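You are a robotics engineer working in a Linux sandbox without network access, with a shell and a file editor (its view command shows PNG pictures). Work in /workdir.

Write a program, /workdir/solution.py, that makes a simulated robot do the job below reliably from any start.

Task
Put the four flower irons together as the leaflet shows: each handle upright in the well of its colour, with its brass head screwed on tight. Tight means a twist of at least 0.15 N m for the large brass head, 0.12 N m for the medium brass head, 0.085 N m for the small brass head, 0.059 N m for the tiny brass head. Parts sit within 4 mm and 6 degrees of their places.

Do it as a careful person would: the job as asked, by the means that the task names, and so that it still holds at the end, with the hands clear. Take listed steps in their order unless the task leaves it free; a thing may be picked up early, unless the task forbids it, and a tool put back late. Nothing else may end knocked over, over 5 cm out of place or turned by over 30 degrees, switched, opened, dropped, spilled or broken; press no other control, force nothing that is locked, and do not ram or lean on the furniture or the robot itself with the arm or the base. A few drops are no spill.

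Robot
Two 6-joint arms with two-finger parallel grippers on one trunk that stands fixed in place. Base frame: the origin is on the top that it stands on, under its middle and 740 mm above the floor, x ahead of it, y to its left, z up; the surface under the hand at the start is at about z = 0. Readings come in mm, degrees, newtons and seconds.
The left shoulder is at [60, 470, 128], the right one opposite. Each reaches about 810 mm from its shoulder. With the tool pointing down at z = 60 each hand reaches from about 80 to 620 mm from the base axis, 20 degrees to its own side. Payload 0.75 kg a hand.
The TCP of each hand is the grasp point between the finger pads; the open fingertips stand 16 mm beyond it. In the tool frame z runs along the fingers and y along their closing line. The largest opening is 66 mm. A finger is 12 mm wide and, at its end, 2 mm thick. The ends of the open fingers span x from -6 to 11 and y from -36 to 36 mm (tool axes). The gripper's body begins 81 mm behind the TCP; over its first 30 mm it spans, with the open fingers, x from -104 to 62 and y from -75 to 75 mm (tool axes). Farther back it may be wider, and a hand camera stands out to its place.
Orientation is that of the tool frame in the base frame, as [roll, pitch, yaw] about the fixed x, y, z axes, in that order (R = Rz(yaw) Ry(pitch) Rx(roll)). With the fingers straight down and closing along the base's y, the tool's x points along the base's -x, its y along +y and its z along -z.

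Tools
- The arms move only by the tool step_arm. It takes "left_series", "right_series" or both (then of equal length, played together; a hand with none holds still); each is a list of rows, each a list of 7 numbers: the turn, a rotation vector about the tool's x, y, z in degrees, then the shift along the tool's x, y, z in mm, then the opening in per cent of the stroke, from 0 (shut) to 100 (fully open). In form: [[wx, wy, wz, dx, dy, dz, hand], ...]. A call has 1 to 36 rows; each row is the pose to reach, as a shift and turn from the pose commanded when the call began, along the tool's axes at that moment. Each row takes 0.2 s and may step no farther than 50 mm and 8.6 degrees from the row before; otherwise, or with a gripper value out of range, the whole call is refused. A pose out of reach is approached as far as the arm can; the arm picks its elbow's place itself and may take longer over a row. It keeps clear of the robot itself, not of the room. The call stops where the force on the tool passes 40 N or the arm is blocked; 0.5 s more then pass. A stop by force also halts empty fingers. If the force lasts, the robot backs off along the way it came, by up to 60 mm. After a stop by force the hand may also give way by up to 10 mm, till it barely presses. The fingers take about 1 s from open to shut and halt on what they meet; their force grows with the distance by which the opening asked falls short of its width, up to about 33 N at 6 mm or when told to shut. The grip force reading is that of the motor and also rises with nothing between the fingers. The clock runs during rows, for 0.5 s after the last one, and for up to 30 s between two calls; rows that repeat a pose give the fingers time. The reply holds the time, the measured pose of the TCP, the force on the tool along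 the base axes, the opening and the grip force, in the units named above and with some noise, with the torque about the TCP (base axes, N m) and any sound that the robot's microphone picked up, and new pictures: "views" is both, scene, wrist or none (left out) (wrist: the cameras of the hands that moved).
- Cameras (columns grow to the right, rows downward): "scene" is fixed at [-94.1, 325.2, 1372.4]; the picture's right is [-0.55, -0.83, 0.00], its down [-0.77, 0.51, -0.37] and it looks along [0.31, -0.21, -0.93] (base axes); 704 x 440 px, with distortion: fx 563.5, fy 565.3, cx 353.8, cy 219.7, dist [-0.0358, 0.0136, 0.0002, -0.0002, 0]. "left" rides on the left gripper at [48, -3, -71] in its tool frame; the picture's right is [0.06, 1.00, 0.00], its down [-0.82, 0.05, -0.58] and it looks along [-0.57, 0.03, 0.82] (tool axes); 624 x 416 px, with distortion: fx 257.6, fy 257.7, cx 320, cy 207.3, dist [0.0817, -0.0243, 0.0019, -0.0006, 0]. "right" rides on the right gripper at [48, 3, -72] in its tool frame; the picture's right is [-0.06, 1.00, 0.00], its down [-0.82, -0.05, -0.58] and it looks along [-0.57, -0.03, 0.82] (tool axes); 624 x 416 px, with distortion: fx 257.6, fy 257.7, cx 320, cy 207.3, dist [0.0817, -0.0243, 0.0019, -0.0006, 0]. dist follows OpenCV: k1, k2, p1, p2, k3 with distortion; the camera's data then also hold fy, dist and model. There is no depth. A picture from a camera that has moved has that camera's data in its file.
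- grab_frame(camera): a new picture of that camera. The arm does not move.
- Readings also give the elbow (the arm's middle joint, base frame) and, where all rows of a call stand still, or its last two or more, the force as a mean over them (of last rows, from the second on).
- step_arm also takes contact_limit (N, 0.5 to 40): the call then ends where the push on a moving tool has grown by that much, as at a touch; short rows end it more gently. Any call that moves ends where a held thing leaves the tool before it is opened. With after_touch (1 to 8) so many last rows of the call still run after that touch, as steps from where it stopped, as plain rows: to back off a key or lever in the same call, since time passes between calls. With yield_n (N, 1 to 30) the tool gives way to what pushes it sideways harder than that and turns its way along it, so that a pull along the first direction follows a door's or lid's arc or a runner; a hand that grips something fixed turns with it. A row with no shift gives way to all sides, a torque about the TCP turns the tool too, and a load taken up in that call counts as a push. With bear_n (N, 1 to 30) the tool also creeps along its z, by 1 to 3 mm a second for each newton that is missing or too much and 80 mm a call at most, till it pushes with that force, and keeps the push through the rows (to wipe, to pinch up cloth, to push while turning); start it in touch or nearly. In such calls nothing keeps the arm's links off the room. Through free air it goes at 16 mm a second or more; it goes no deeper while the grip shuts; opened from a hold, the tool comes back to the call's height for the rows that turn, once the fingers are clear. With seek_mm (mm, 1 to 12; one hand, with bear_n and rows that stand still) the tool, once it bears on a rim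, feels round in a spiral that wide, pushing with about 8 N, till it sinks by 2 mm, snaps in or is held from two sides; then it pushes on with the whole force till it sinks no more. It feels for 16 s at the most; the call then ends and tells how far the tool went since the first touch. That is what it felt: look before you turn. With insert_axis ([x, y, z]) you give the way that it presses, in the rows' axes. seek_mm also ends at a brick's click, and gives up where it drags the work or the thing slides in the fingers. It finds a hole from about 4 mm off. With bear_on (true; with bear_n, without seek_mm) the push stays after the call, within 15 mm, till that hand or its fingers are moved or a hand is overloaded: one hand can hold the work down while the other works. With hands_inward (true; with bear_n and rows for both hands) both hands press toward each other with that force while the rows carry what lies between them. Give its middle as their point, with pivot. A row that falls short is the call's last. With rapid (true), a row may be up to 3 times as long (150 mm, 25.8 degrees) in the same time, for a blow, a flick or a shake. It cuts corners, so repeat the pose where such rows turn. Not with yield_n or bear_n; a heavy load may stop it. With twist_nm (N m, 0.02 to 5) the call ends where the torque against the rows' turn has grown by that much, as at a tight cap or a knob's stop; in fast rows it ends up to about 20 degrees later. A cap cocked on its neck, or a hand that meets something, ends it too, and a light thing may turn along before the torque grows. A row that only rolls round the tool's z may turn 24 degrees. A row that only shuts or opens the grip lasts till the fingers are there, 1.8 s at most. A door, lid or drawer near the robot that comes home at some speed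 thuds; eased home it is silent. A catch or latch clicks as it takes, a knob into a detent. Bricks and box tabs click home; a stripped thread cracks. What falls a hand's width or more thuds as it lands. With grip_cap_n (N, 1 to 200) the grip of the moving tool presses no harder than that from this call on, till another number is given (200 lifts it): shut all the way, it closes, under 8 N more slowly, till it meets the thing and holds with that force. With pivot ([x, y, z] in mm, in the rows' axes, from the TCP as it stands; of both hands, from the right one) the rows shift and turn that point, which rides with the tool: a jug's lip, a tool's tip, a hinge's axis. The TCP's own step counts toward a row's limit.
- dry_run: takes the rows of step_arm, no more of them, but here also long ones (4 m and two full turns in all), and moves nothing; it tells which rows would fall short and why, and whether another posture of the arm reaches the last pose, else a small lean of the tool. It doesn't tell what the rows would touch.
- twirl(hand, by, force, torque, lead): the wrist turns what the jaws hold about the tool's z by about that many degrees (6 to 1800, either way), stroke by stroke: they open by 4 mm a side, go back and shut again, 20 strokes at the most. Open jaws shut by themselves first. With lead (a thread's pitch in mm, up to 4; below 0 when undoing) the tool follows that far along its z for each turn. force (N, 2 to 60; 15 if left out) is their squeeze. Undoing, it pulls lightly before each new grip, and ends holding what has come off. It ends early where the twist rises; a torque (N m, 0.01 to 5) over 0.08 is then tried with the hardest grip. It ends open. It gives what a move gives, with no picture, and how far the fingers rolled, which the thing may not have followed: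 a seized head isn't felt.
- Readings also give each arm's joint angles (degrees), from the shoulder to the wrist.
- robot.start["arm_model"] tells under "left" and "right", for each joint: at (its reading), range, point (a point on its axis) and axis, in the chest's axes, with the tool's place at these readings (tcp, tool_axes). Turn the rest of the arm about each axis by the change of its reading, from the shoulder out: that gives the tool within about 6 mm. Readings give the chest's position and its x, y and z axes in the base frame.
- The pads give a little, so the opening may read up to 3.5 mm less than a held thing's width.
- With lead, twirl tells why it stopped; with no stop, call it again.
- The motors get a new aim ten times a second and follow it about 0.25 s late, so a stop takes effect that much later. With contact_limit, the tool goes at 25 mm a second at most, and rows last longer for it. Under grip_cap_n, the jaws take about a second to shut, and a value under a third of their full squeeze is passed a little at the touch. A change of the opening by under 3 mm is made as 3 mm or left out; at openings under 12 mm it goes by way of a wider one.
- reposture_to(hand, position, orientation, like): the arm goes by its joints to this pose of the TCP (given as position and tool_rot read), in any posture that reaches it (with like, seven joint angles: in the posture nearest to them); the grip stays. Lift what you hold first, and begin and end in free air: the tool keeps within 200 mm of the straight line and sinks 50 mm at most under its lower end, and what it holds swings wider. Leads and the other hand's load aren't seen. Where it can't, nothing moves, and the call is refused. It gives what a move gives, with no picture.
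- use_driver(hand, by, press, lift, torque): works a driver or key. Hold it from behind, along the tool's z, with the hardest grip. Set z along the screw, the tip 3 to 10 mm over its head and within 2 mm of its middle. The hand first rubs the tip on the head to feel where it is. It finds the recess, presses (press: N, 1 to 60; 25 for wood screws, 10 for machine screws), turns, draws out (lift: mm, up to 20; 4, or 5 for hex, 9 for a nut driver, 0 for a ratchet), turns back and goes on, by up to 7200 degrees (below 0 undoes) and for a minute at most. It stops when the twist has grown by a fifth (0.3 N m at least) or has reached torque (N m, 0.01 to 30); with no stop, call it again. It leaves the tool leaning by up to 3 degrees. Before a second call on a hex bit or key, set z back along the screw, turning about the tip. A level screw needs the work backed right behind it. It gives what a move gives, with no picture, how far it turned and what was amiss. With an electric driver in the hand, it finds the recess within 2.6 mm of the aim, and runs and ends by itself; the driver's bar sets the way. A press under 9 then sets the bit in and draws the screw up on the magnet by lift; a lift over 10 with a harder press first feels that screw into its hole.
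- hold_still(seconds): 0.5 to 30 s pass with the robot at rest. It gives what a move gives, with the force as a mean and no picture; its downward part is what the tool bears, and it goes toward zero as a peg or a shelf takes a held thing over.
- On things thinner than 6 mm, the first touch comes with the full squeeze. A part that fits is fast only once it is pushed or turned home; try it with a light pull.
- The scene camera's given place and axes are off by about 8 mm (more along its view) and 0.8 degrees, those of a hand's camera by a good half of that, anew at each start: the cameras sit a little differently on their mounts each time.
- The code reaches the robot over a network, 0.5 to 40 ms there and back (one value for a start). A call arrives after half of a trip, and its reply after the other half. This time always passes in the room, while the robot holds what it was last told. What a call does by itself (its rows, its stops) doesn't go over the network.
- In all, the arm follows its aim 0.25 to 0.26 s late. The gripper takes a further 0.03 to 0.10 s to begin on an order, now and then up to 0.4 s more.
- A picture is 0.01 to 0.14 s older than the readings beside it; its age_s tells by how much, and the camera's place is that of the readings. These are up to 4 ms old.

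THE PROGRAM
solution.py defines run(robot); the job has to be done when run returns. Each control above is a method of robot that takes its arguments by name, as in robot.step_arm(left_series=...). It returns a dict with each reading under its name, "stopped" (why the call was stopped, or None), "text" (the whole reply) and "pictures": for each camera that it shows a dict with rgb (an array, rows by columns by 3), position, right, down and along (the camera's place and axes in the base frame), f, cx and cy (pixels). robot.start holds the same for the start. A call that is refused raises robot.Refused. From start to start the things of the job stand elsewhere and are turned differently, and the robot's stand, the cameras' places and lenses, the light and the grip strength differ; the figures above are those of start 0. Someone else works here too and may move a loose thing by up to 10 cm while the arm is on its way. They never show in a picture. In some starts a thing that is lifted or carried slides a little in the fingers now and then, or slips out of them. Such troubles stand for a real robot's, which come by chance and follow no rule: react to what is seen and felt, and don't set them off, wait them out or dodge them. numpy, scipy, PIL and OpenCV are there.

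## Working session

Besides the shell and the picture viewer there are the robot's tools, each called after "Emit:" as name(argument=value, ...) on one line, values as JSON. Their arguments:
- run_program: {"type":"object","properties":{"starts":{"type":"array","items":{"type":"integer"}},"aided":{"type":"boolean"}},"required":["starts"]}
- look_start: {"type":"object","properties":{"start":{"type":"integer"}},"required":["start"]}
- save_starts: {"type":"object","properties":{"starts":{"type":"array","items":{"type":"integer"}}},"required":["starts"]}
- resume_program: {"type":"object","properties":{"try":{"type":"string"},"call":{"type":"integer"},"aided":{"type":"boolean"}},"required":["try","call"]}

Start 0 reads:
t: 0.0
left_position: [302.3, 183.4, 280.5]
left_tool_rot: [179.2, -0.8, 179.7]
left_wrist_force: [-0.6, 0.9, -0.5]
left_ft_torque: [0.04, 0.02, -0.05]
left_width: 66.1
left_grasp_force: 0.1
left_joint angles: [49.7, 4.9, 0.0, 73.9, 0.1, 102.4, 49.4]
left_elbow: [115.1, 405.1, 421.9]
right_position: [343.3, -76.4, 226.4]
right_tool_rot: [-179.0, -0.8, -179.4]
right_wrist_force: [-0.6, -0.9, -0.3]
right_ft_torque: [0.02, 0.01, -0.03]
right_width: 66.1
right_grasp_force: 0.0
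right_joint angles: [54.2, 28.6, 0.0, 49.3, 0.1, 103.4, 53.6]
right_elbow: [174.1, -311.0, 363.0]
chest position: [-0.2, -0.0, 127.9]
chest axes: [[1.0, -0.0002, 0.0], [0.0002, 1.0, 0.0], [0.0, 0.0, 1.0]]
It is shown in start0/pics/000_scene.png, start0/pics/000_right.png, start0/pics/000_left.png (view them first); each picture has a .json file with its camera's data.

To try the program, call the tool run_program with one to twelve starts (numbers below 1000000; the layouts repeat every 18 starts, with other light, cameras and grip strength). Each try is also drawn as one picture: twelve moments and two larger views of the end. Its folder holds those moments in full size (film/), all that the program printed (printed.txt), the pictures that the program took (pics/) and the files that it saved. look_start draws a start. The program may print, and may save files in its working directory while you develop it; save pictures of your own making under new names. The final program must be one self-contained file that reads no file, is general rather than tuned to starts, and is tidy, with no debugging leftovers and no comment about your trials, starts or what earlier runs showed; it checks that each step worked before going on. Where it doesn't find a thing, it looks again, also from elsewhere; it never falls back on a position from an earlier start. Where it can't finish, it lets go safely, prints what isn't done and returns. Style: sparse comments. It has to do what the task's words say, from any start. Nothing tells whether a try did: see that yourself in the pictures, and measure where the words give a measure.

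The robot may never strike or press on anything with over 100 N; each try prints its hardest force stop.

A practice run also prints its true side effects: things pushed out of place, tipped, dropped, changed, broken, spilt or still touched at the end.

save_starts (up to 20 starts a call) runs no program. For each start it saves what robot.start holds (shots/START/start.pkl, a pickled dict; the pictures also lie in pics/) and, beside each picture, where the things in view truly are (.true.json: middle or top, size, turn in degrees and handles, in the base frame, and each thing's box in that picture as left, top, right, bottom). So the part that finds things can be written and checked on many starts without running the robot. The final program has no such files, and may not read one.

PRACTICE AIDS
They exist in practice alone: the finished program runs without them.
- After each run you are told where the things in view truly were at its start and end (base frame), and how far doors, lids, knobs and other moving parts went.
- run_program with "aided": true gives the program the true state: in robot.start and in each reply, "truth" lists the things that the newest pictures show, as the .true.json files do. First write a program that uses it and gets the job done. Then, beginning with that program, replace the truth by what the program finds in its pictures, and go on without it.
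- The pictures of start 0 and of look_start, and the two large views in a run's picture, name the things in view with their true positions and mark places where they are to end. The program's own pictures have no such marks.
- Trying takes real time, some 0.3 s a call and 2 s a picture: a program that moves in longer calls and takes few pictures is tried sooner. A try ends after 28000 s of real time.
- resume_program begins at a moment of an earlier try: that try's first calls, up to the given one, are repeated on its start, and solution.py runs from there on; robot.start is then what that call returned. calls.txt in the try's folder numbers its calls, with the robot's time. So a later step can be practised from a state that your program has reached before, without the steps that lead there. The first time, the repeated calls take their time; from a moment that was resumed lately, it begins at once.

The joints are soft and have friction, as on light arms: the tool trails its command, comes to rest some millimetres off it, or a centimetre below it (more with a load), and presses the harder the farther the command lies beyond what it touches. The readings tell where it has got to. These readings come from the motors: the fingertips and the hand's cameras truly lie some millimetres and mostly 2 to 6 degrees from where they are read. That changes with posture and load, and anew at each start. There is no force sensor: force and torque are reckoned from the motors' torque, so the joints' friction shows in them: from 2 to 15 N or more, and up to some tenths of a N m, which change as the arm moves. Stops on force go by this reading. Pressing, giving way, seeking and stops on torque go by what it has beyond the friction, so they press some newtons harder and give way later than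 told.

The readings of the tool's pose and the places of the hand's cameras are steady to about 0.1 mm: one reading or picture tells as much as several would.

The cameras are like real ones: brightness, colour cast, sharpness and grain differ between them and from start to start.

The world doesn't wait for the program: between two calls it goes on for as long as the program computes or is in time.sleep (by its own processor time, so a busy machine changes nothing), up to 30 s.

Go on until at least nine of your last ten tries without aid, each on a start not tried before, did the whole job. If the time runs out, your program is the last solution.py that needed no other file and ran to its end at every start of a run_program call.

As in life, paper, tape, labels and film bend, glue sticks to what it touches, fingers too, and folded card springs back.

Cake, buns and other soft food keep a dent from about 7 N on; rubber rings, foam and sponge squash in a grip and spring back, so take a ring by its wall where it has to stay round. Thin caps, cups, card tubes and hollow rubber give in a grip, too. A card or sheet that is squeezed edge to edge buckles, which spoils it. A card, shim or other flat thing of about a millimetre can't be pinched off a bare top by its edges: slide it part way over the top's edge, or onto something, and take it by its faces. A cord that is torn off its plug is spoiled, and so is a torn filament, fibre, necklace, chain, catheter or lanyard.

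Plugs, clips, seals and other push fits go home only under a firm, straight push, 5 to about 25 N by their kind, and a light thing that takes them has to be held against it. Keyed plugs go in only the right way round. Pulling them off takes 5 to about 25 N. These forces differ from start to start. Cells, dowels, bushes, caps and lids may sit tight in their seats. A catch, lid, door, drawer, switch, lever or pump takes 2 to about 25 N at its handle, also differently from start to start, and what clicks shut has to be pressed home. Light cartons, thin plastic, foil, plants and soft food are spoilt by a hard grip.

```bash
cd /workdir; ls -laR . | head -50; cat start0/pics/*.json; nproc; free -g; python3 -c "import cv2, scipy, numpy; print(cv2.__version__, scipy.__version__, numpy.__version__)"
```

```text
.:
total 16
drwxr-xr-x  4 agent agent 4096 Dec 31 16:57 .
drwxr-xr-x 22 root  root  4096 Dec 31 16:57 ..
drwxr-xr-x  2 agent agent 4096 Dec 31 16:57 pics
drwxr-xr-x  3 agent agent 4096 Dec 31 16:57 start0

./pics:
total 8
drwxr-xr-x 2 agent agent 4096 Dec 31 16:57 .
drwxr-xr-x 4 agent agent 4096 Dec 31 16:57 ..

./start0:
total 12
drwxr-xr-x 3 agent agent 4096 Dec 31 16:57 .
drwxr-xr-x 4 agent agent 4096 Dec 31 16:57 ..
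drwxr-xr-x 2 agent agent 4096 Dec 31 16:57 pics

./start0/pics:
total 1172
drwxr-xr-x 2 agent agent   4096 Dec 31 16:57 .
drwxr-xr-x 3 agent agent   4096 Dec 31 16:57 ..
-rw-r--r-- 1 agent agent    273 Jan  1  1970 000_left.json
-rw-r--r-- 1 agent agent 295832 Jan  1  1970 000_left.png
-rw-r--r-- 1 agent agent    273 Jan  1  1970 000_right.json
-rw-r--r-- 1 agent agent 397383 Jan  1  1970 000_right.png
-rw-r--r-- 1 agent agent    275 Jan  1  1970 000_scene.json
-rw-r--r-- 1 agent agent 478962 Jan  1  1970 000_scene.png
{"position": [256.0, 179.5, 352.4], "right": [-0.0558, 0.9984, 0.0144], "down": [0.8245, 0.0379, 0.5647], "along": [0.5632, 0.0434, -0.8253], "f": 257.6, "cx": 320.0, "cy": 207.3, "fy": 257.7, "dist": [0.0817, -0.0243, 0.0019, -0.0006, 0], "model": "radial", "age_s": 0.05}{"position": [297.0, -73.3, 298.0], "right": [0.0488, 0.9986, -0.0182], "down": [0.8246, -0.03, 0.5649], "along": [0.5635, -0.0425, -0.825], "f": 257.6, "cx": 320.0, "cy": 207.3, "fy": 257.7, "dist": [0.0817, -0.0243, 0.0019, -0.0006, 0], "model": "radial", "age_s": 0.037}{"position": [-94.1, 325.2, 1372.4], "right": [-0.5535, -0.8328, 0.0], "down": [-0.7729, 0.5137, -0.3725], "along": [0.3102, -0.2062, -0.928], "f": 563.5, "cx": 353.8, "cy": 219.7, "fy": 565.3, "dist": [-0.0358, 0.0136, 0.0002, -0.0002, 0], "model": "radial", "age_s": 0.039}2
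               total        used        free      shared  buff/cache   available
Mem:               3           0           3           0           0           3
Swap:              0           0           0
4.12.0 1.16.1 2.3.5
```

View /workdir/start0/pics/000_scene.png

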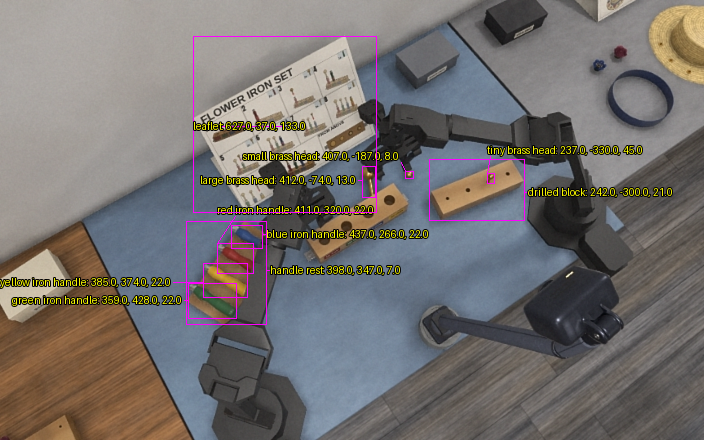

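View /workdir/start0/pics/000_right.png

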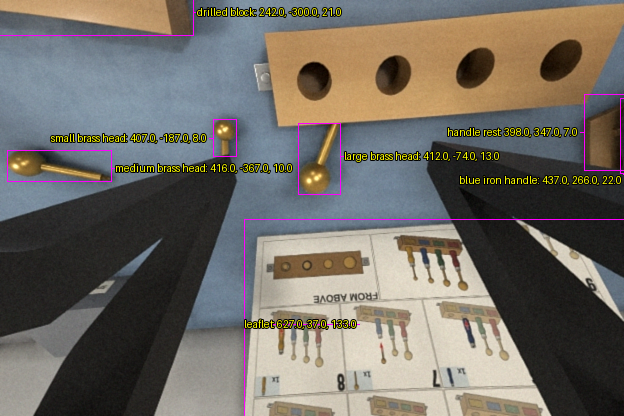

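View /workdir/start0/pics/000_left.png

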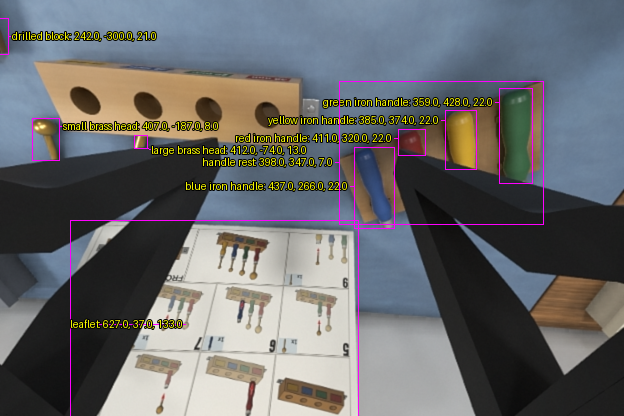

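Emit:
save_starts(starts=[0,1,2,3,4,5,6,7,8,9,10,11,12,13,14,15,16,17])

```text
shots/0: start.pkl, pics/000_scene.true.json, pics/000_right.true.json, pics/000_left.true.json
shots/1: start.pkl, pics/000_scene.true.json, pics/000_right.true.json, pics/000_left.true.json
shots/2: start.pkl, pics/000_scene.true.json, pics/000_right.true.json, pics/000_left.true.json
shots/3: start.pkl, pics/000_scene.true.json, pics/000_right.true.json, pics/000_left.true.json
shots/4: start.pkl, pics/000_scene.true.json, pics/000_right.true.json, pics/000_left.true.json
shots/5: start.pkl, pics/000_scene.true.json, pics/000_right.true.json, pics/000_left.true.json
shots/6: start.pkl, pics/000_scene.true.json, pics/000_right.true.json, pics/000_left.true.json
shots/7: start.pkl, pics/000_scene.true.json, pics/000_right.true.json, pics/000_left.true.json
shots/8: start.pkl, pics/000_scene.true.json, pics/000_right.true.json, pics/000_left.true.json
shots/9: start.pkl, pics/000_scene.true.json, pics/000_right.true.json, pics/000_left.true.json
shots/10: start.pkl, pics/000_scene.true.json, pics/000_right.true.json, pics/000_left.true.json
shots/11: start.pkl, pics/000_scene.true.json, pics/000_right.true.json, pics/000_left.true.json
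shots/12: start.pkl, pics/000_scene.true.json, pics/000_right.true.json, pics/000_left.true.json
shots/13: start.pkl, pics/000_scene.true.json, pics/000_right.true.json, pics/000_left.true.json
shots/14: start.pkl, pics/000_scene.true.json, pics/000_right.true.json, pics/000_left.true.json
shots/15: start.pkl, pics/000_scene.true.json, pics/000_right.true.json, pics/000_left.true.json
shots/16: start.pkl, pics/000_scene.true.json, pics/000_right.true.json, pics/000_left.true.json
shots/17: start.pkl, pics/000_scene.true.json, pics/000_right.true.json, pics/000_left.true.json
```

```bash
cd /workdir; ls shots/0 shots/0/pics; cat shots/0/pics/000_scene.true.json; echo; python3 -c "
import pickle
d=pickle.load(open('shots/0/start.pkl','rb'))
for k,v in d.items():
    if k=='pictures':
        for c,p in v.items(): print(c,{a:(b if a!='rgb' else b.shape) for a,b in p.items()})
    else: print(k,v)
"
```

```text
shots/0:
pics
start.pkl

shots/0/pics:
000_left.json
000_left.png
000_left.true.json
000_right.json
000_right.png
000_right.true.json
000_scene.json
000_scene.png
000_scene.true.json
{"time_s": 0.0, "things": [{"name": "red iron handle", "centre": [411.0, 320.0, 22.0], "size": [28.0, 28.0, 132.0], "yaw": -64.0, "tilt": 90, "foot_top_z": [4.0, 39.0], "box": [217, 243, 253, 273]}, {"name": "green iron handle", "centre": [359.0, 428.0, 22.0], "size": [28.0, 28.0, 132.0], "yaw": -64.0, "tilt": 90, "foot_top_z": [4.0, 39.0], "box": [188, 283, 236, 318]}, {"name": "blue iron handle", "centre": [437.0, 266.0, 22.0], "size": [28.0, 28.0, 132.0], "yaw": -64.0, "tilt": 90, "foot_top_z": [4.0, 39.0], "box": [231, 225, 262, 248]}, {"name": "yellow iron handle", "centre": [385.0, 374.0, 22.0], "size": [28.0, 28.0, 132.0], "yaw": -64.0, "tilt": 90, "foot_top_z": [4.0, 39.0], "box":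 [203, 263, 247, 297]}, {"name": "large brass head", "centre": [412.0, -74.0, 13.0], "size": [38.0, 38.0, 96.0], "yaw": 155.0, "tilt": 79, "foot_top_z": [-15.0, 41.0], "box": [362, 166, 375, 197]}, {"name": "medium brass head", "centre": [416.0, -367.0, 10.0], "size": [28.0, 28.0, 86.0], "yaw": 67.0, "tilt": 81, "foot_top_z": [-11.0, 30.0]}, {"name": "small brass head", "centre": [407.0, -187.0, 8.0], "size": [22.0, 22.0, 80.0], "yaw": -17.0, "tilt": 83, "foot_top_z": [-8.0, 23.0], "box": [405, 171, 413, 178]}, {"name": "tiny brass head", "centre": [237.0, -330.0, 45.0], "size": [16.0, 16.0, 74.0], "yaw": -100.0, "tilt": 0, "foot_top_z": [8.0, 82.0], "box": [487, 173, 494, 183]}, {"name": "drilled block", "centre": [242.0, -300.0, 21.0], "size": [240.0, 70.0, 42.0], "yaw": -100.0, "tilt": 0, "foot_top_z": [0.0, 42.0], "box": [429, 159, 524, 220]}, {"name": "leaflet", "centre": [627.0, 37.0, 133.0], "size": [420.0, 193.0, 265.0], "yaw": -89.0, "tilt": 0, "foot_top_z": [0.0, 265.0], "box": [193, 36, 376, 212]}, {"name": "handle rest", "centre": [398.0, 347.0, 7.0], "size": [250.0, 120.0, 13.0], "yaw": -64.0, "tilt": 0, "foot_top_z": [0.0, 14.0], "box": [186, 221, 266, 324]}]}
stopped None
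text t: 0.0
left_position: [302.3, 183.4, 280.5]
left_tool_rot: [179.2, -0.8, 179.7]
left_wrist_force: [-0.6, 0.9, -0.5]
left_ft_torque: [0.04, 0.02, -0.05]
left_width: 66.1
left_grasp_force: 0.1
left_joint angles: [49.7, 4.9, 0.0, 73.9, 0.1, 102.4, 49.4]
left_elbow: [115.1, 405.1, 421.9]
right_position: [343.3, -76.4, 226.4]
right_tool_rot: [-179.0, -0.8, -179.4]
right_wrist_force: [-0.6, -0.9, -0.3]
right_ft_torque: [0.02, 0.01, -0.03]
right_width: 66.1
right_grasp_force: 0.0
right_joint angles: [54.2, 28.6, 0.0, 49.3, 0.1, 103.4, 53.6]
right_elbow: [174.1, -311.0, 363.0]
chest position: [-0.2, -0.0, 127.9]
chest axes: [[1.0, -0.0002, 0.0], [0.0002, 1.0, 0.0], [0.0, 0.0, 1.0]]
t 0.0
left_position [302.3, 183.4, 280.5]
left_tool_rot [179.2, -0.8, 179.7]
left_wrist_force [-0.6, 0.9, -0.5]
left_ft_torque [0.04, 0.02, -0.05]
left_width 66.1
left_grasp_force 0.1
left_joint angles [49.7, 4.9, 0.0, 73.9, 0.1, 102.4, 49.4]
left_elbow [115.1, 405.1, 421.9]
right_position [343.3, -76.4, 226.4]
right_tool_rot [-179.0, -0.8, -179.4]
right_wrist_force [-0.6, -0.9, -0.3]
right_ft_torque [0.02, 0.01, -0.03]
right_width 66.1
right_grasp_force 0.0
right_joint angles [54.2, 28.6, 0.0, 49.3, 0.1, 103.4, 53.6]
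right_elbow [174.1, -311.0, 363.0]
chest position [-0.2, -0.0, 127.9]
chest axes [[1.0, -0.0002, 0.0], [0.0002, 1.0, 0.0], [0.0, 0.0, 1.0]]
scene {'position': array([ -94.1,  325.2, 1372.4]), 'right': array([-0.5535, -0.8328,  0.    ]), 'down': array([-0.7729,  0.5137, -0.3725]), 'along': array([ 0.3102, -0.2062, -0.928 ]), 'f': 563.5, 'cx': 353.8, 'cy': 219.7, 'fy': 565.3, 'dist': array([-0.0358,  0.0136,  0.0002, -0.0002,  0.    ]), 'model': 'radial', 'age_s': 0.039, 'rgb': (440, 704, 3)}
right {'position': array([297. , -73.3, 298. ]), 'right': array([ 0.0488,  0.9986, -0.0182]), 'down': array([ 0.8246, -0.03  ,  0.5649]), 'along': array([ 0.5635, -0.0425, -0.825 ]), 'f': 257.6, 'cx': 320.0, 'cy': 207.3, 'fy': 257.7, 'dist': array([ 0.0817, -0.0243,  0.0019, -0.0006,  0.    ]), 'model': 'radial', 'age_s': 0.037, 'rgb': (416, 624, 3)}
left {'position': array([256. , 179.5, 352.4]), 'right': array([-0.0558,  0.9984,  0.0144]), 'down': array([0.8245, 0.0379, 0.5647]), 'along': array([ 0.5632,  0.0434, -0.8253]), 'f': 257.6, 'cx': 320.0, 'cy': 207.3, 'fy': 257.7, 'dist': array([ 0.0817, -0.0243,  0.0019, -0.0006,  0.    ]), 'model': 'radial', 'age_s': 0.05, 'rgb': (416, 624, 3)}
arm_model {'left': {'at': [49.74, 4.93, 0.0, 73.86, 0.09, 102.37, 49.43], 'range': [[-175.0, 175.0], [-104.0, 70.0], [0.0, 0.0], [2.0, 178.0], [-175.0, 175.0], [-105.0, 126.0], [-175.0, 175.0]], 'point': [[60.0, 470.0, -48.0], [60.0, 470.0, 0.0], [60.0, 470.0, 0.0], [115.0, 405.1, 293.8], [241.8, 255.4, 332.7], [305.2, 180.5, 352.2], [303.7, 182.0, 247.4]], 'axis': [[0.0, 0.0, -1.0], [0.7631, 0.6463, 0.0], [0.0, 0.0, 0.0], [0.7631, 0.6463, 0.0], [-0.634, 0.7485, -0.1945], [0.7633, 0.6461, -0.0016], [0.0142, -0.0144, 0.9998]], 'slides': [False, False, False, False, False, False, False], 'tcp': [302.4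, 183.4, 152.5], 'tool_axes': [[-0.9999, 0.0047, 0.0135], [0.0049, 0.9999, 0.0143], [-0.0134, 0.0144, -0.9998]]}, 'right': {'at': [54.23, 28.59, 0.0, 49.26, 0.09, 103.4, 53.62], 'range': [[-175.0, 175.0], [-104.0, 70.0], [0.0, 0.0], [2.0, 178.0], [-175.0, 175.0], [-105.0, 126.0], [-175.0, 175.0]], 'point': [[60.0, -470.0, -48.0], [60.0, -470.0, 0.0], [60.0, -470.0, 0.0], [174.5, -311.1, 234.9], [288.8, -152.4, 277.0], [345.9, -73.1, 298.1], [344.5, -74.9, 193.3]], 'axis': [[0.0, 0.0, 1.0], [-0.8114, 0.5845, 0.0], [0.0, 0.0, 0.0], [-0.8114, 0.5845, 0.0], [0.5715, 0.7932, 0.2104], [-0.8116, 0.5843, 0.0016], [-0.0141, -0.0168, -0.9998]], 'slides': [False, False, False, False, False, False, False], 'tcp': [343.2, -76.5, 98.4], 'tool_axes': [[-0.9999, -0.0102, 0.0135], [-0.0104, 0.9998, -0.0167], [-0.0133, -0.0168, -0.9998]]}}
```

```bash
cd /workdir; python3 -c "
import json,glob
for s in range(18):
    th={}
    for c in ['scene','left','right']:
        for t in json.load(open(f'shots/{s}/pics/000_{c}.true.json'))['things']:
            th[t['name']]=t
    print('---',s)
    for n in sorted(th):
        t=th[n]; print('  ',n,t['centre'],t['size'],t['yaw'],t['tilt'],t['foot_top_z'], {k:v for k,v in t.items() if k not in ('name','centre','size','yaw','tilt','foot_top_z','box')} or '')
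" | head -230
python3 -c "
from PIL import Image
for k in range(3):
    W=Image.new('RGB',(704*2,440*3))
    for i in range(6):
        W.paste(Image.open(f'/workdir/shots/{k*6+i}/pics/000_scene.png'),(704*(i%2),440*(i//2)))
    W.save(f'/tmp/sc{k}.png')
"
```

```text
--- 0
   blue iron handle [437.0, 266.0, 22.0] [28.0, 28.0, 132.0] -64.0 90 [4.0, 39.0] 
   drilled block [242.0, -300.0, 21.0] [240.0, 70.0, 42.0] -100.0 0 [0.0, 42.0] 
   green iron handle [359.0, 428.0, 22.0] [28.0, 28.0, 132.0] -64.0 90 [4.0, 39.0] 
   handle rest [398.0, 347.0, 7.0] [250.0, 120.0, 13.0] -64.0 0 [0.0, 14.0] 
   large brass head [412.0, -74.0, 13.0] [38.0, 38.0, 96.0] 155.0 79 [-15.0, 41.0] 
   leaflet [627.0, 37.0, 133.0] [420.0, 193.0, 265.0] -89.0 0 [0.0, 265.0] 
   medium brass head [416.0, -367.0, 10.0] [28.0, 28.0, 86.0] 67.0 81 [-11.0, 30.0] 
   red iron handle [411.0, 320.0, 22.0] [28.0, 28.0, 132.0] -64.0 90 [4.0, 39.0] 
   small brass head [407.0, -187.0, 8.0] [22.0, 22.0, 80.0] -17.0 83 [-8.0, 23.0] 
   tiny brass head [237.0, -330.0, 45.0] [16.0, 16.0, 74.0] -100.0 0 [8.0, 82.0] 
   yellow iron handle [385.0, 374.0, 22.0] [28.0, 28.0, 132.0] -64.0 90 [4.0, 39.0] 
--- 1
   blue iron handle [247.0, 234.0, 22.0] [28.0, 28.0, 132.0] -89.0 90 [4.0, 39.0] 
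   drilled block [358.0, -295.0, 21.0] [240.0, 70.0, 42.0] -90.0 0 [0.0, 42.0] 
   green iron handle [242.0, 414.0, 22.0] [28.0, 28.0, 132.0] -89.0 90 [4.0, 39.0] 
   handle rest [245.0, 324.0, 7.0] [250.0, 120.0, 13.0] -89.0 0 [0.0, 14.0] 
   large brass head [427.0, -277.0, 13.0] [38.0, 38.0, 96.0] 77.0 79 [-15.0, 41.0] 
   leaflet [604.0, -52.0, 133.0] [420.0, 193.0, 265.0] -90.0 0 [0.0, 265.0] 
   medium brass head [259.0, -232.0, 10.0] [28.0, 28.0, 86.0] 46.0 81 [-11.0, 30.0] 
   red iron handle [245.0, 294.0, 22.0] [28.0, 28.0, 132.0] -89.0 90 [4.0, 39.0] 
   small brass head [404.0, -12.0, 8.0] [22.0, 22.0, 80.0] 61.0 83 [-8.0, 23.0] 
   tiny brass head [358.0, -325.0, 45.0] [16.0, 16.0, 74.0] -90.0 0 [8.0, 82.0] 
   yellow iron handle [244.0, 354.0, 22.0] [28.0, 28.0, 132.0] -89.0 90 [4.0, 39.0] 
--- 2
   blue iron handle [265.0, 168.0, 22.0] [28.0, 28.0, 132.0] -88.0 90 [4.0, 39.0] 
   drilled block [191.0, -303.0, 21.0] [240.0, 70.0, 42.0] -77.0 0 [0.0, 42.0] 
   green iron handle [259.0, 348.0, 22.0] [28.0, 28.0, 132.0] -88.0 90 [4.0, 39.0] 
   handle rest [262.0, 258.0, 7.0] [250.0, 120.0, 13.0] -88.0 0 [0.0, 14.0] 
   large brass head [392.0, -46.0, 13.0] [38.0, 38.0, 96.0] 137.0 79 [-15.0, 41.0] 
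   leaflet [564.0, -44.0, 133.0] [420.0, 193.0, 265.0] -89.0 0 [0.0, 265.0] 
   medium brass head [357.0, -310.0, 10.0] [28.0, 28.0, 86.0] 113.0 81 [-11.0, 30.0] 
   red iron handle [263.0, 228.0, 22.0] [28.0, 28.0, 132.0] -88.0 90 [4.0, 39.0] 
   small brass head [234.0, -10.0, 8.0] [22.0, 22.0, 80.0] -81.0 83 [-8.0, 23.0] 
   tiny brass head [198.0, -333.0, 45.0] [16.0, 16.0, 74.0] -77.0 0 [8.0, 82.0] 
   yellow iron handle [261.0, 288.0, 22.0] [28.0, 28.0, 132.0] -88.0 90 [4.0, 39.0] 
--- 3
   blue iron handle [397.0, 164.0, 22.0] [28.0, 28.0, 132.0] -75.0 90 [4.0, 39.0] 
   drilled block [325.0, -349.0, 21.0] [240.0, 70.0, 42.0] -86.0 0 [0.0, 42.0] 
   green iron handle [349.0, 338.0, 22.0] [28.0, 28.0, 132.0] -75.0 90 [4.0, 39.0] 
   handle rest [373.0, 251.0, 7.0] [250.0, 120.0, 13.0] -75.0 0 [0.0, 14.0] 
   large brass head [96.0, -295.0, 13.0] [38.0, 38.0, 96.0] -144.0 79 [-15.0, 41.0] 
   leaflet [587.0, -30.0, 133.0] [420.0, 193.0, 265.0] -90.0 0 [0.0, 265.0] 
   medium brass head [493.0, -351.0, 10.0] [28.0, 28.0, 86.0] 108.0 81 [-11.0, 30.0] 
   red iron handle [381.0, 222.0, 22.0] [28.0, 28.0, 132.0] -75.0 90 [4.0, 39.0] 
   small brass head [202.0, -9.0, 8.0] [22.0, 22.0, 80.0] -98.0 83 [-8.0, 23.0] 
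   tiny brass head [327.0, -379.0, 45.0] [16.0, 16.0, 74.0] -86.0 0 [8.0, 82.0] 
   yellow iron handle [365.0, 280.0, 22.0] [28.0, 28.0, 132.0] -75.0 90 [4.0, 39.0] 
--- 4
   blue iron handle [283.0, 219.0, 22.0] [28.0, 28.0, 132.0] -62.0 90 [4.0, 39.0] 
   drilled block [283.0, -225.0, 21.0] [240.0, 70.0, 42.0] -73.0 0 [0.0, 42.0] 
   green iron handle [197.0, 377.0, 22.0] [28.0, 28.0, 132.0] -62.0 90 [4.0, 39.0] 
   handle rest [240.0, 298.0, 7.0] [250.0, 120.0, 13.0] -62.0 0 [0.0, 14.0] 
   large brass head [252.0, -434.0, 13.0] [38.0, 38.0, 96.0] -156.0 79 [-15.0, 41.0] 
   leaflet [598.0, 121.0, 133.0] [420.0, 193.0, 265.0] -86.0 0 [0.0, 265.0] 
   medium brass head [420.0, -273.0, 10.0] [28.0, 28.0, 86.0] -59.0 81 [-11.0, 30.0] 
   red iron handle [254.0, 272.0, 22.0] [28.0, 28.0, 132.0] -62.0 90 [4.0, 39.0] 
   small brass head [392.0, -430.0, 8.0] [22.0, 22.0, 80.0] 69.0 83 [-8.0, 23.0] 
   tiny brass head [292.0, -254.0, 45.0] [16.0, 16.0, 74.0] -73.0 0 [8.0, 82.0] 
   yellow iron handle [226.0, 324.0, 22.0] [28.0, 28.0, 132.0] -62.0 90 [4.0, 39.0] 
--- 5
   blue iron handle [275.0, 197.0, 22.0] [28.0, 28.0, 132.0] -74.0 90 [4.0, 39.0] 
   drilled block [172.0, -278.0, 21.0] [240.0, 70.0, 42.0] -55.0 0 [0.0, 42.0] 
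   green iron handle [225.0, 370.0, 22.0] [28.0, 28.0, 132.0] -74.0 90 [4.0, 39.0] 
   handle rest [250.0, 284.0, 7.0] [250.0, 120.0, 13.0] -74.0 0 [0.0, 14.0] 
   large brass head [366.0, -159.0, 13.0] [38.0, 38.0, 96.0] -60.0 79 [-15.0, 41.0] 
   leaflet [545.0, 75.0, 133.0] [420.0, 193.0, 265.0] -93.0 0 [0.0, 265.0] 
   medium brass head [521.0, -330.0, 10.0] [28.0, 28.0, 86.0] 142.0 81 [-11.0, 30.0] 
   red iron handle [259.0, 255.0, 22.0] [28.0, 28.0, 132.0] -74.0 90 [4.0, 39.0] 
   small brass head [303.0, -287.0, 8.0] [22.0, 22.0, 80.0] -99.0 83 [-8.0, 23.0] 
   tiny brass head [189.0, -302.0, 45.0] [16.0, 16.0, 74.0] -55.0 0 [8.0, 82.0] 
   yellow iron handle [242.0, 312.0, 22.0] [28.0, 28.0, 132.0] -74.0 90 [4.0, 39.0] 
--- 6
   blue iron handle [276.0, 308.0, 22.0] [28.0, 28.0, 132.0] -103.0 90 [4.0, 39.0] 
   drilled block [217.0, -245.0, 21.0] [240.0, 70.0, 42.0] -80.0 0 [0.0, 42.0] 
   green iron handle [317.0, 484.0, 22.0] [28.0, 28.0, 132.0] -103.0 90 [4.0, 39.0] 
   handle rest [296.0, 396.0, 7.0] [250.0, 120.0, 13.0] -103.0 0 [0.0, 14.0] 
   large brass head [331.0, -358.0, 13.0] [38.0, 38.0, 96.0] -114.0 79 [-15.0, 41.0] 
   leaflet [551.0, 141.0, 133.0] [420.0, 193.0, 265.0] -98.0 0 [0.0, 265.0] 
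   medium brass head [479.0, -161.0, 10.0] [28.0, 28.0, 86.0] -156.0 81 [-11.0, 30.0] 
   red iron handle [289.0, 367.0, 22.0] [28.0, 28.0, 132.0] -103.0 90 [4.0, 39.0] 
   small brass head [386.0, 120.0, 8.0] [22.0, 22.0, 80.0] -119.0 83 [-12.0, 27.0] 
   tiny brass head [223.0, -275.0, 45.0] [16.0, 16.0, 74.0] -80.0 0 [8.0, 82.0] 
   yellow iron handle [303.0, 425.0, 22.0] [28.0, 28.0, 132.0] -103.0 90 [4.0, 39.0] 
--- 7
   blue iron handle [341.0, 177.0, 22.0] [28.0, 28.0, 132.0] -88.0 90 [4.0, 39.0] 
   drilled block [317.0, -324.0, 21.0] [240.0, 70.0, 42.0] -62.0 0 [0.0, 42.0] 
   green iron handle [334.0, 357.0, 22.0] [28.0, 28.0, 132.0] -88.0 90 [4.0, 39.0] 
   handle rest [338.0, 267.0, 7.0] [250.0, 120.0, 13.0] -88.0 0 [0.0, 14.0] 
   large brass head [320.0, -18.0, 13.0] [38.0, 38.0, 96.0] -97.0 79 [-15.0, 41.0] 
   leaflet [537.0, -30.0, 133.0] [420.0, 193.0, 265.0] -90.0 0 [0.0, 265.0] 
   medium brass head [54.0, -300.0, 10.0] [28.0, 28.0, 86.0] 107.0 81 [-11.0, 30.0] 
   red iron handle [339.0, 237.0, 22.0] [28.0, 28.0, 132.0] -88.0 90 [4.0, 39.0] 
   small brass head [173.0, -68.0, 8.0] [22.0, 22.0, 80.0] 63.0 83 [-8.0, 23.0] 
   tiny brass head [331.0, -351.0, 45.0] [16.0, 16.0, 74.0] -62.0 0 [8.0, 82.0] 
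   yellow iron handle [336.0, 297.0, 22.0] [28.0, 28.0, 132.0] -88.0 90 [4.0, 39.0] 
--- 8
   blue iron handle [310.0, 201.0, 22.0] [28.0, 28.0, 132.0] -73.0 90 [4.0, 39.0] 
   drilled block [237.0, -325.0, 21.0] [240.0, 70.0, 42.0] -57.0 0 [0.0, 42.0] 
   green iron handle [257.0, 373.0, 22.0] [28.0, 28.0, 132.0] -73.0 90 [4.0, 39.0] 
   handle rest [284.0, 287.0, 7.0] [250.0, 120.0, 13.0] -73.0 0 [0.0, 14.0] 
   large brass head [370.0, -36.0, 13.0] [38.0, 38.0, 96.0] 38.0 79 [-15.0, 41.0] 
   leaflet [552.0, 45.0, 133.0] [420.0, 193.0, 265.0] -98.0 0 [0.0, 265.0] 
   medium brass head [352.0, -148.0, 10.0] [28.0, 28.0, 86.0] -143.0 81 [-11.0, 30.0] 
   red iron handle [293.0, 258.0, 22.0] [28.0, 28.0, 132.0] -73.0 90 [4.0, 39.0] 
   small brass head [450.0, -411.0, 8.0] [22.0, 22.0, 80.0] -11.0 83 [-8.0, 23.0] 
   tiny brass head [254.0, -350.0, 45.0] [16.0, 16.0, 74.0] -57.0 0 [8.0, 82.0] 
   yellow iron handle [275.0, 315.0, 22.0] [28.0, 28.0, 132.0] -73.0 90 [4.0, 39.0] 
--- 9
   black stock box [578.0, -698.0, 29.0] [154.0, 104.0, 58.0] -93.0 0 [0.0, 58.0] 
   blue iron handle [338.0, 318.0, 22.0] [28.0, 28.0, 132.0] -83.0 90 [4.0, 39.0] 
   drilled block [300.0, -247.0, 21.0] [240.0, 70.0, 42.0] -90.0 0 [0.0, 42.0] 
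   green iron handle [315.0, 497.0, 22.0] [28.0, 28.0, 132.0] -83.0 90 [4.0, 39.0] 
   grey stock box [598.0, -380.0, 29.0] [154.0, 104.0, 58.0] -88.0 0 [0.0, 58.0] 
   handle rest [327.0, 408.0, 7.0] [250.0, 120.0, 13.0] -83.0 0 [0.0, 14.0] 
   large brass head [369.0, 113.0, 13.0] [38.0, 38.0, 96.0] -152.0 79 [-20.0, 46.0] 
   leaflet [499.0, 36.0, 133.0] [420.0, 193.0, 265.0] -85.0 0 [0.0, 265.0] 
   medium brass head [444.0, -293.0, 10.0] [28.0, 28.0, 86.0] -81.0 81 [-11.0, 30.0] 
   red iron handle [331.0, 378.0, 22.0] [28.0, 28.0, 132.0] -83.0 90 [4.0, 39.0] 
   small brass head [105.0, -332.0, 8.0] [22.0, 22.0, 80.0] -121.0 83 [-8.0, 23.0] 
   tiny brass head [300.0, -277.0, 45.0] [16.0, 16.0, 74.0] -90.0 0 [8.0, 82.0] 
   yellow iron handle [323.0, 437.0, 22.0] [28.0, 28.0, 132.0] -83.0 90 [4.0, 39.0] 
--- 10
   blue iron handle [367.0, 298.0, 22.0] [28.0, 28.0, 132.0] -60.0 90 [4.0, 39.0] 
   drilled block [358.0, -295.0, 21.0] [240.0, 70.0, 42.0] -90.0 0 [0.0, 42.0] 
   green iron handle [278.0, 455.0, 22.0] [28.0, 28.0, 132.0] -60.0 90 [4.0, 39.0] 
   grey stock box [648.0, -430.0, 29.0] [154.0, 104.0, 58.0] -88.0 0 [0.0, 58.0] 
   handle rest [323.0, 377.0, 7.0] [250.0, 120.0, 13.0] -60.0 0 [0.0, 14.0] 
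   large brass head [447.0, -467.0, 13.0] [38.0, 38.0, 96.0] 176.0 79 [-15.0, 41.0] 
   leaflet [539.0, -45.0, 133.0] [420.0, 193.0, 265.0] -85.0 0 [0.0, 265.0] 
   medium brass head [465.0, -367.0, 10.0] [28.0, 28.0, 86.0] 43.0 81 [-11.0, 30.0] 
   red iron handle [338.0, 350.0, 22.0] [28.0, 28.0, 132.0] -60.0 90 [4.0, 39.0] 
   small brass head [271.0, -375.0, 8.0] [22.0, 22.0, 80.0] 55.0 83 [-8.0, 23.0] 
   tiny brass head [358.0, -325.0, 45.0] [16.0, 16.0, 74.0] -90.0 0 [8.0, 82.0] 
   yellow iron handle [308.0, 403.0, 22.0] [28.0, 28.0, 132.0] -60.0 90 [4.0, 39.0] 
--- 11
   blue iron handle [291.0, 263.0, 22.0] [28.0, 28.0, 132.0] -103.0 90 [4.0, 39.0] 
   drilled block [358.0, -295.0, 21.0] [240.0, 70.0, 42.0] -90.0 0 [0.0, 42.0] 
   green iron handle [331.0, 439.0, 22.0] [28.0, 28.0, 132.0] -103.0 90 [4.0, 39.0] 
   handle rest [311.0, 351.0, 7.0] [250.0, 120.0, 13.0] -103.0 0 [0.0, 14.0] 
   large brass head [482.0, -260.0, 13.0] [38.0, 38.0, 96.0] 82.0 79 [-15.0, 41.0] 
   leaflet [625.0, 85.0, 133.0] [420.0, 193.0, 265.0] -92.0 0 [0.0, 265.0] 
   medium brass head [331.0, -137.0, 10.0] [28.0, 28.0, 86.0] 169.0 81 [-11.0, 30.0] 
   red iron handle [304.0, 322.0, 22.0] [28.0, 28.0, 132.0] -103.0 90 [4.0, 39.0] 
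   small brass head [182.0, -335.0, 8.0] [22.0, 22.0, 80.0] -42.0 83 [-8.0, 23.0] 
   tiny brass head [358.0, -325.0, 45.0] [16.0, 16.0, 74.0] -90.0 0 [8.0, 82.0] 
   yellow iron handle [317.0, 380.0, 22.0] [28.0, 28.0, 132.0] -103.0 90 [4.0, 39.0] 
--- 12
   blue iron handle [368.0, 292.0, 22.0] [28.0, 28.0, 132.0] -58.0 90 [4.0, 39.0] 
   drilled block [426.0, -208.0, 21.0] [240.0, 70.0, 42.0] -89.0 0 [0.0, 42.0] 
   green iron handle [273.0, 445.0, 22.0] [28.0, 28.0, 132.0] -58.0 90 [4.0, 39.0] 
   handle rest [320.0, 369.0, 7.0] [250.0, 120.0, 13.0] -58.0 0 [0.0, 14.0] 
   large brass head [157.0, -141.0, 13.0] [38.0, 38.0, 96.0] -30.0 79 [-15.0, 41.0] 
   leaflet [610.0, 7.0, 133.0] [420.0, 193.0, 265.0] -89.0 0 [0.0, 265.0] 
   medium brass head [312.0, -305.0, 10.0] [28.0, 28.0, 86.0] 164.0 81 [-11.0, 30.0] 
   red iron handle [336.0, 343.0, 22.0] [28.0, 28.0, 132.0] -58.0 90 [4.0, 39.0] 
   small brass head [429.0, 41.0, 8.0] [22.0, 22.0, 80.0] -141.0 83 [-8.0, 23.0] 
   tiny brass head [426.0, -238.0, 45.0] [16.0, 16.0, 74.0] -89.0 0 [8.0, 82.0] 
   yellow iron handle [304.0, 394.0, 22.0] [28.0, 28.0, 132.0] -58.0 90 [4.0, 39.0] 
--- 13
   blue iron handle [276.0, 226.0, 22.0] [28.0, 28.0, 132.0] -95.0 90 [4.0, 39.0] 
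   drilled block [435.0, -369.0, 21.0] [240.0, 70.0, 42.0] -68.0 0 [0.0, 42.0] 
   green iron handle [291.0, 405.0, 22.0] [28.0, 28.0, 132.0] -95.0 90 [4.0, 39.0] 
   handle rest [284.0, 315.0, 7.0] [250.0, 120.0, 13.0] -95.0 0 [0.0, 14.0] 
   large brass head [264.0, -103.0, 13.0] [38.0, 38.0, 96.0] -95.0 79 [-15.0, 41.0] 
   leaflet [587.0, -4.0, 133.0] [420.0, 193.0, 265.0] -101.0 0 [0.0, 265.0] 
   medium brass head [264.0, -433.0, 10.0] [28.0, 28.0, 86.0] 111.0 81 [-11.0, 30.0] 
   red iron handle [281.0, 286.0, 22.0] [28.0, 28.0, 132.0] -95.0 90 [4.0, 39.0] 
   small brass head [203.0, -200.0, 8.0] [22.0, 22.0, 80.0] 57.0 83 [-8.0, 23.0] 
   tiny brass head [446.0, -397.0, 45.0] [16.0, 16.0, 74.0] -68.0 0 [8.0, 82.0] 
   yellow iron handle [286.0, 345.0, 22.0] [28.0, 28.0, 132.0] -95.0 90 [4.0, 39.0] 
--- 14
   blue iron handle [328.0, 261.0, 22.0] [28.0, 28.0, 132.0] -56.0 90 [4.0, 39.0] 
   drilled block [215.0, -378.0, 21.0] [240.0, 70.0, 42.0] -57.0 0 [0.0, 42.0] 
   green iron handle [227.0, 409.0, 22.0] [28.0, 28.0, 132.0] -56.0 90 [4.0, 39.0] 
   handle rest [278.0, 335.0, 7.0] [250.0, 120.0, 13.0] -56.0 0 [0.0, 14.0] 
   large brass head [340.0, -58.0, 13.0] [38.0, 38.0, 96.0] 94.0 79 [-15.0, 41.0] 
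   leaflet [548.0, 66.0, 133.0] [420.0, 193.0, 265.0] -90.0 0 [0.0, 265.0] 
   medium brass head [235.0, -175.0, 10.0] [28.0, 28.0, 86.0] 81.0 81 [-11.0, 30.0] 
   red iron handle [295.0, 310.0, 22.0] [28.0, 28.0, 132.0] -56.0 90 [4.0, 39.0] 
   small brass head [464.0, -451.0, 8.0] [22.0, 22.0, 80.0] -121.0 83 [-8.0, 23.0] 
   tiny brass head [231.0, -403.0, 45.0] [16.0, 16.0, 74.0] -57.0 0 [8.0, 82.0] 
   yellow iron handle [261.0, 360.0, 22.0] [28.0, 28.0, 132.0] -56.0 90 [4.0, 39.0] 
--- 15
   blue iron handle [264.0, 302.0, 22.0] [28.0, 28.0, 132.0] -115.0 90 [4.0, 39.0] 
   drilled block [241.0, -272.0, 21.0] [240.0, 70.0, 42.0] -94.0 0 [0.0, 42.0] 
   green iron handle [341.0, 465.0, 22.0] [28.0, 28.0, 132.0] -115.0 90 [4.0, 39.0] 
   handle rest [302.0, 383.0, 7.0] [250.0, 120.0, 13.0] -115.0 0 [0.0, 14.0] 
   large brass head [391.0, -268.0, 13.0] [38.0, 38.0, 96.0] 84.0 79 [-15.0, 41.0] 
   leaflet [529.0, 43.0, 133.0] [420.0, 193.0, 265.0] -88.0 0 [0.0, 265.0] 
   medium brass head [356.0, -69.0, 10.0] [28.0, 28.0, 86.0] -180.0 81 [-11.0, 30.0] 
   red iron handle [289.0, 356.0, 22.0] [28.0, 28.0, 132.0] -115.0 90 [4.0, 39.0] 
   small brass head [275.0, -95.0, 8.0] [22.0, 22.0, 80.0] -154.0 83 [-11.0, 26.0] 
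   tiny brass head [239.0, -302.0, 45.0] [16.0, 16.0, 74.0] -94.0 0 [8.0, 82.0] 
   yellow iron handle [315.0, 410.0, 22.0] [28.0, 28.0, 132.0] -115.0 90 [4.0, 39.0] 
--- 16
   blue iron handle [275.0, 190.0, 22.0] [28.0, 28.0, 132.0] -103.0 90 [4.0, 39.0] 
   drilled block [308.0, -355.0, 21.0] [240.0, 70.0, 42.0] -89.0 0 [0.0, 42.0] 
   green iron handle [315.0, 366.0, 22.0] [28.0, 28.0, 132.0] -103.0 90 [4.0, 39.0] 
   handle rest [295.0, 278.0, 7.0] [250.0, 120.0, 13.0] -103.0 0 [0.0, 14.0] 
   large brass head [224.0, -37.0, 13.0] [38.0, 38.0, 96.0] 79.0 79 [-15.0, 41.0] 
   leaflet [577.0, 71.0, 133.0] [420.0, 193.0, 265.0] -88.0 0 [0.0, 265.0] 
   medium brass head [408.0, -297.0, 10.0] [28.0, 28.0, 86.0] 107.0 81 [-11.0, 30.0] 
   red iron handle [289.0, 249.0, 22.0] [28.0, 28.0, 132.0] -103.0 90 [4.0, 39.0] 
   small brass head [197.0, -163.0, 8.0] [22.0, 22.0, 80.0] 101.0 83 [-8.0, 23.0] 
   tiny brass head [308.0, -385.0, 45.0] [16.0, 16.0, 74.0] -89.0 0 [8.0, 82.0] 
   yellow iron handle [302.0, 307.0, 22.0] [28.0, 28.0, 132.0] -103.0 90 [4.0, 39.0] 
--- 17
   blue iron handle [382.0, 277.0, 22.0] [28.0, 28.0, 132.0] -69.0 90 [4.0, 39.0] 
   drilled block [435.0, -253.0, 21.0] [240.0, 70.0, 42.0] -66.0 0 [0.0, 42.0] 
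   green iron handle [317.0, 444.0, 22.0] [28.0, 28.0, 132.0] -69.0 90 [4.0, 39.0] 
   handle rest [349.0, 361.0, 7.0] [250.0, 120.0, 13.0] -69.0 0 [0.0, 14.0] 
   large brass head [280.0, -341.0, 13.0] [38.0, 38.0, 96.0] 61.0 79 [-15.0, 41.0] 
   leaflet [637.0, 20.0, 133.0] [420.0, 193.0, 265.0] -90.0 0 [0.0, 265.0] 
   red iron handle [360.0, 333.0, 22.0] [28.0, 28.0, 132.0] -69.0 90 [4.0, 39.0] 
   small brass head [326.0, -69.0, 45.0] [22.0, 22.0, 80.0] -158.0 31 [3.0, 87.0] 
   yellow iron handle [338.0, 389.0, 22.0] [28.0, 28.0, 132.0] -69.0 90 [4.0, 39.0] 
```

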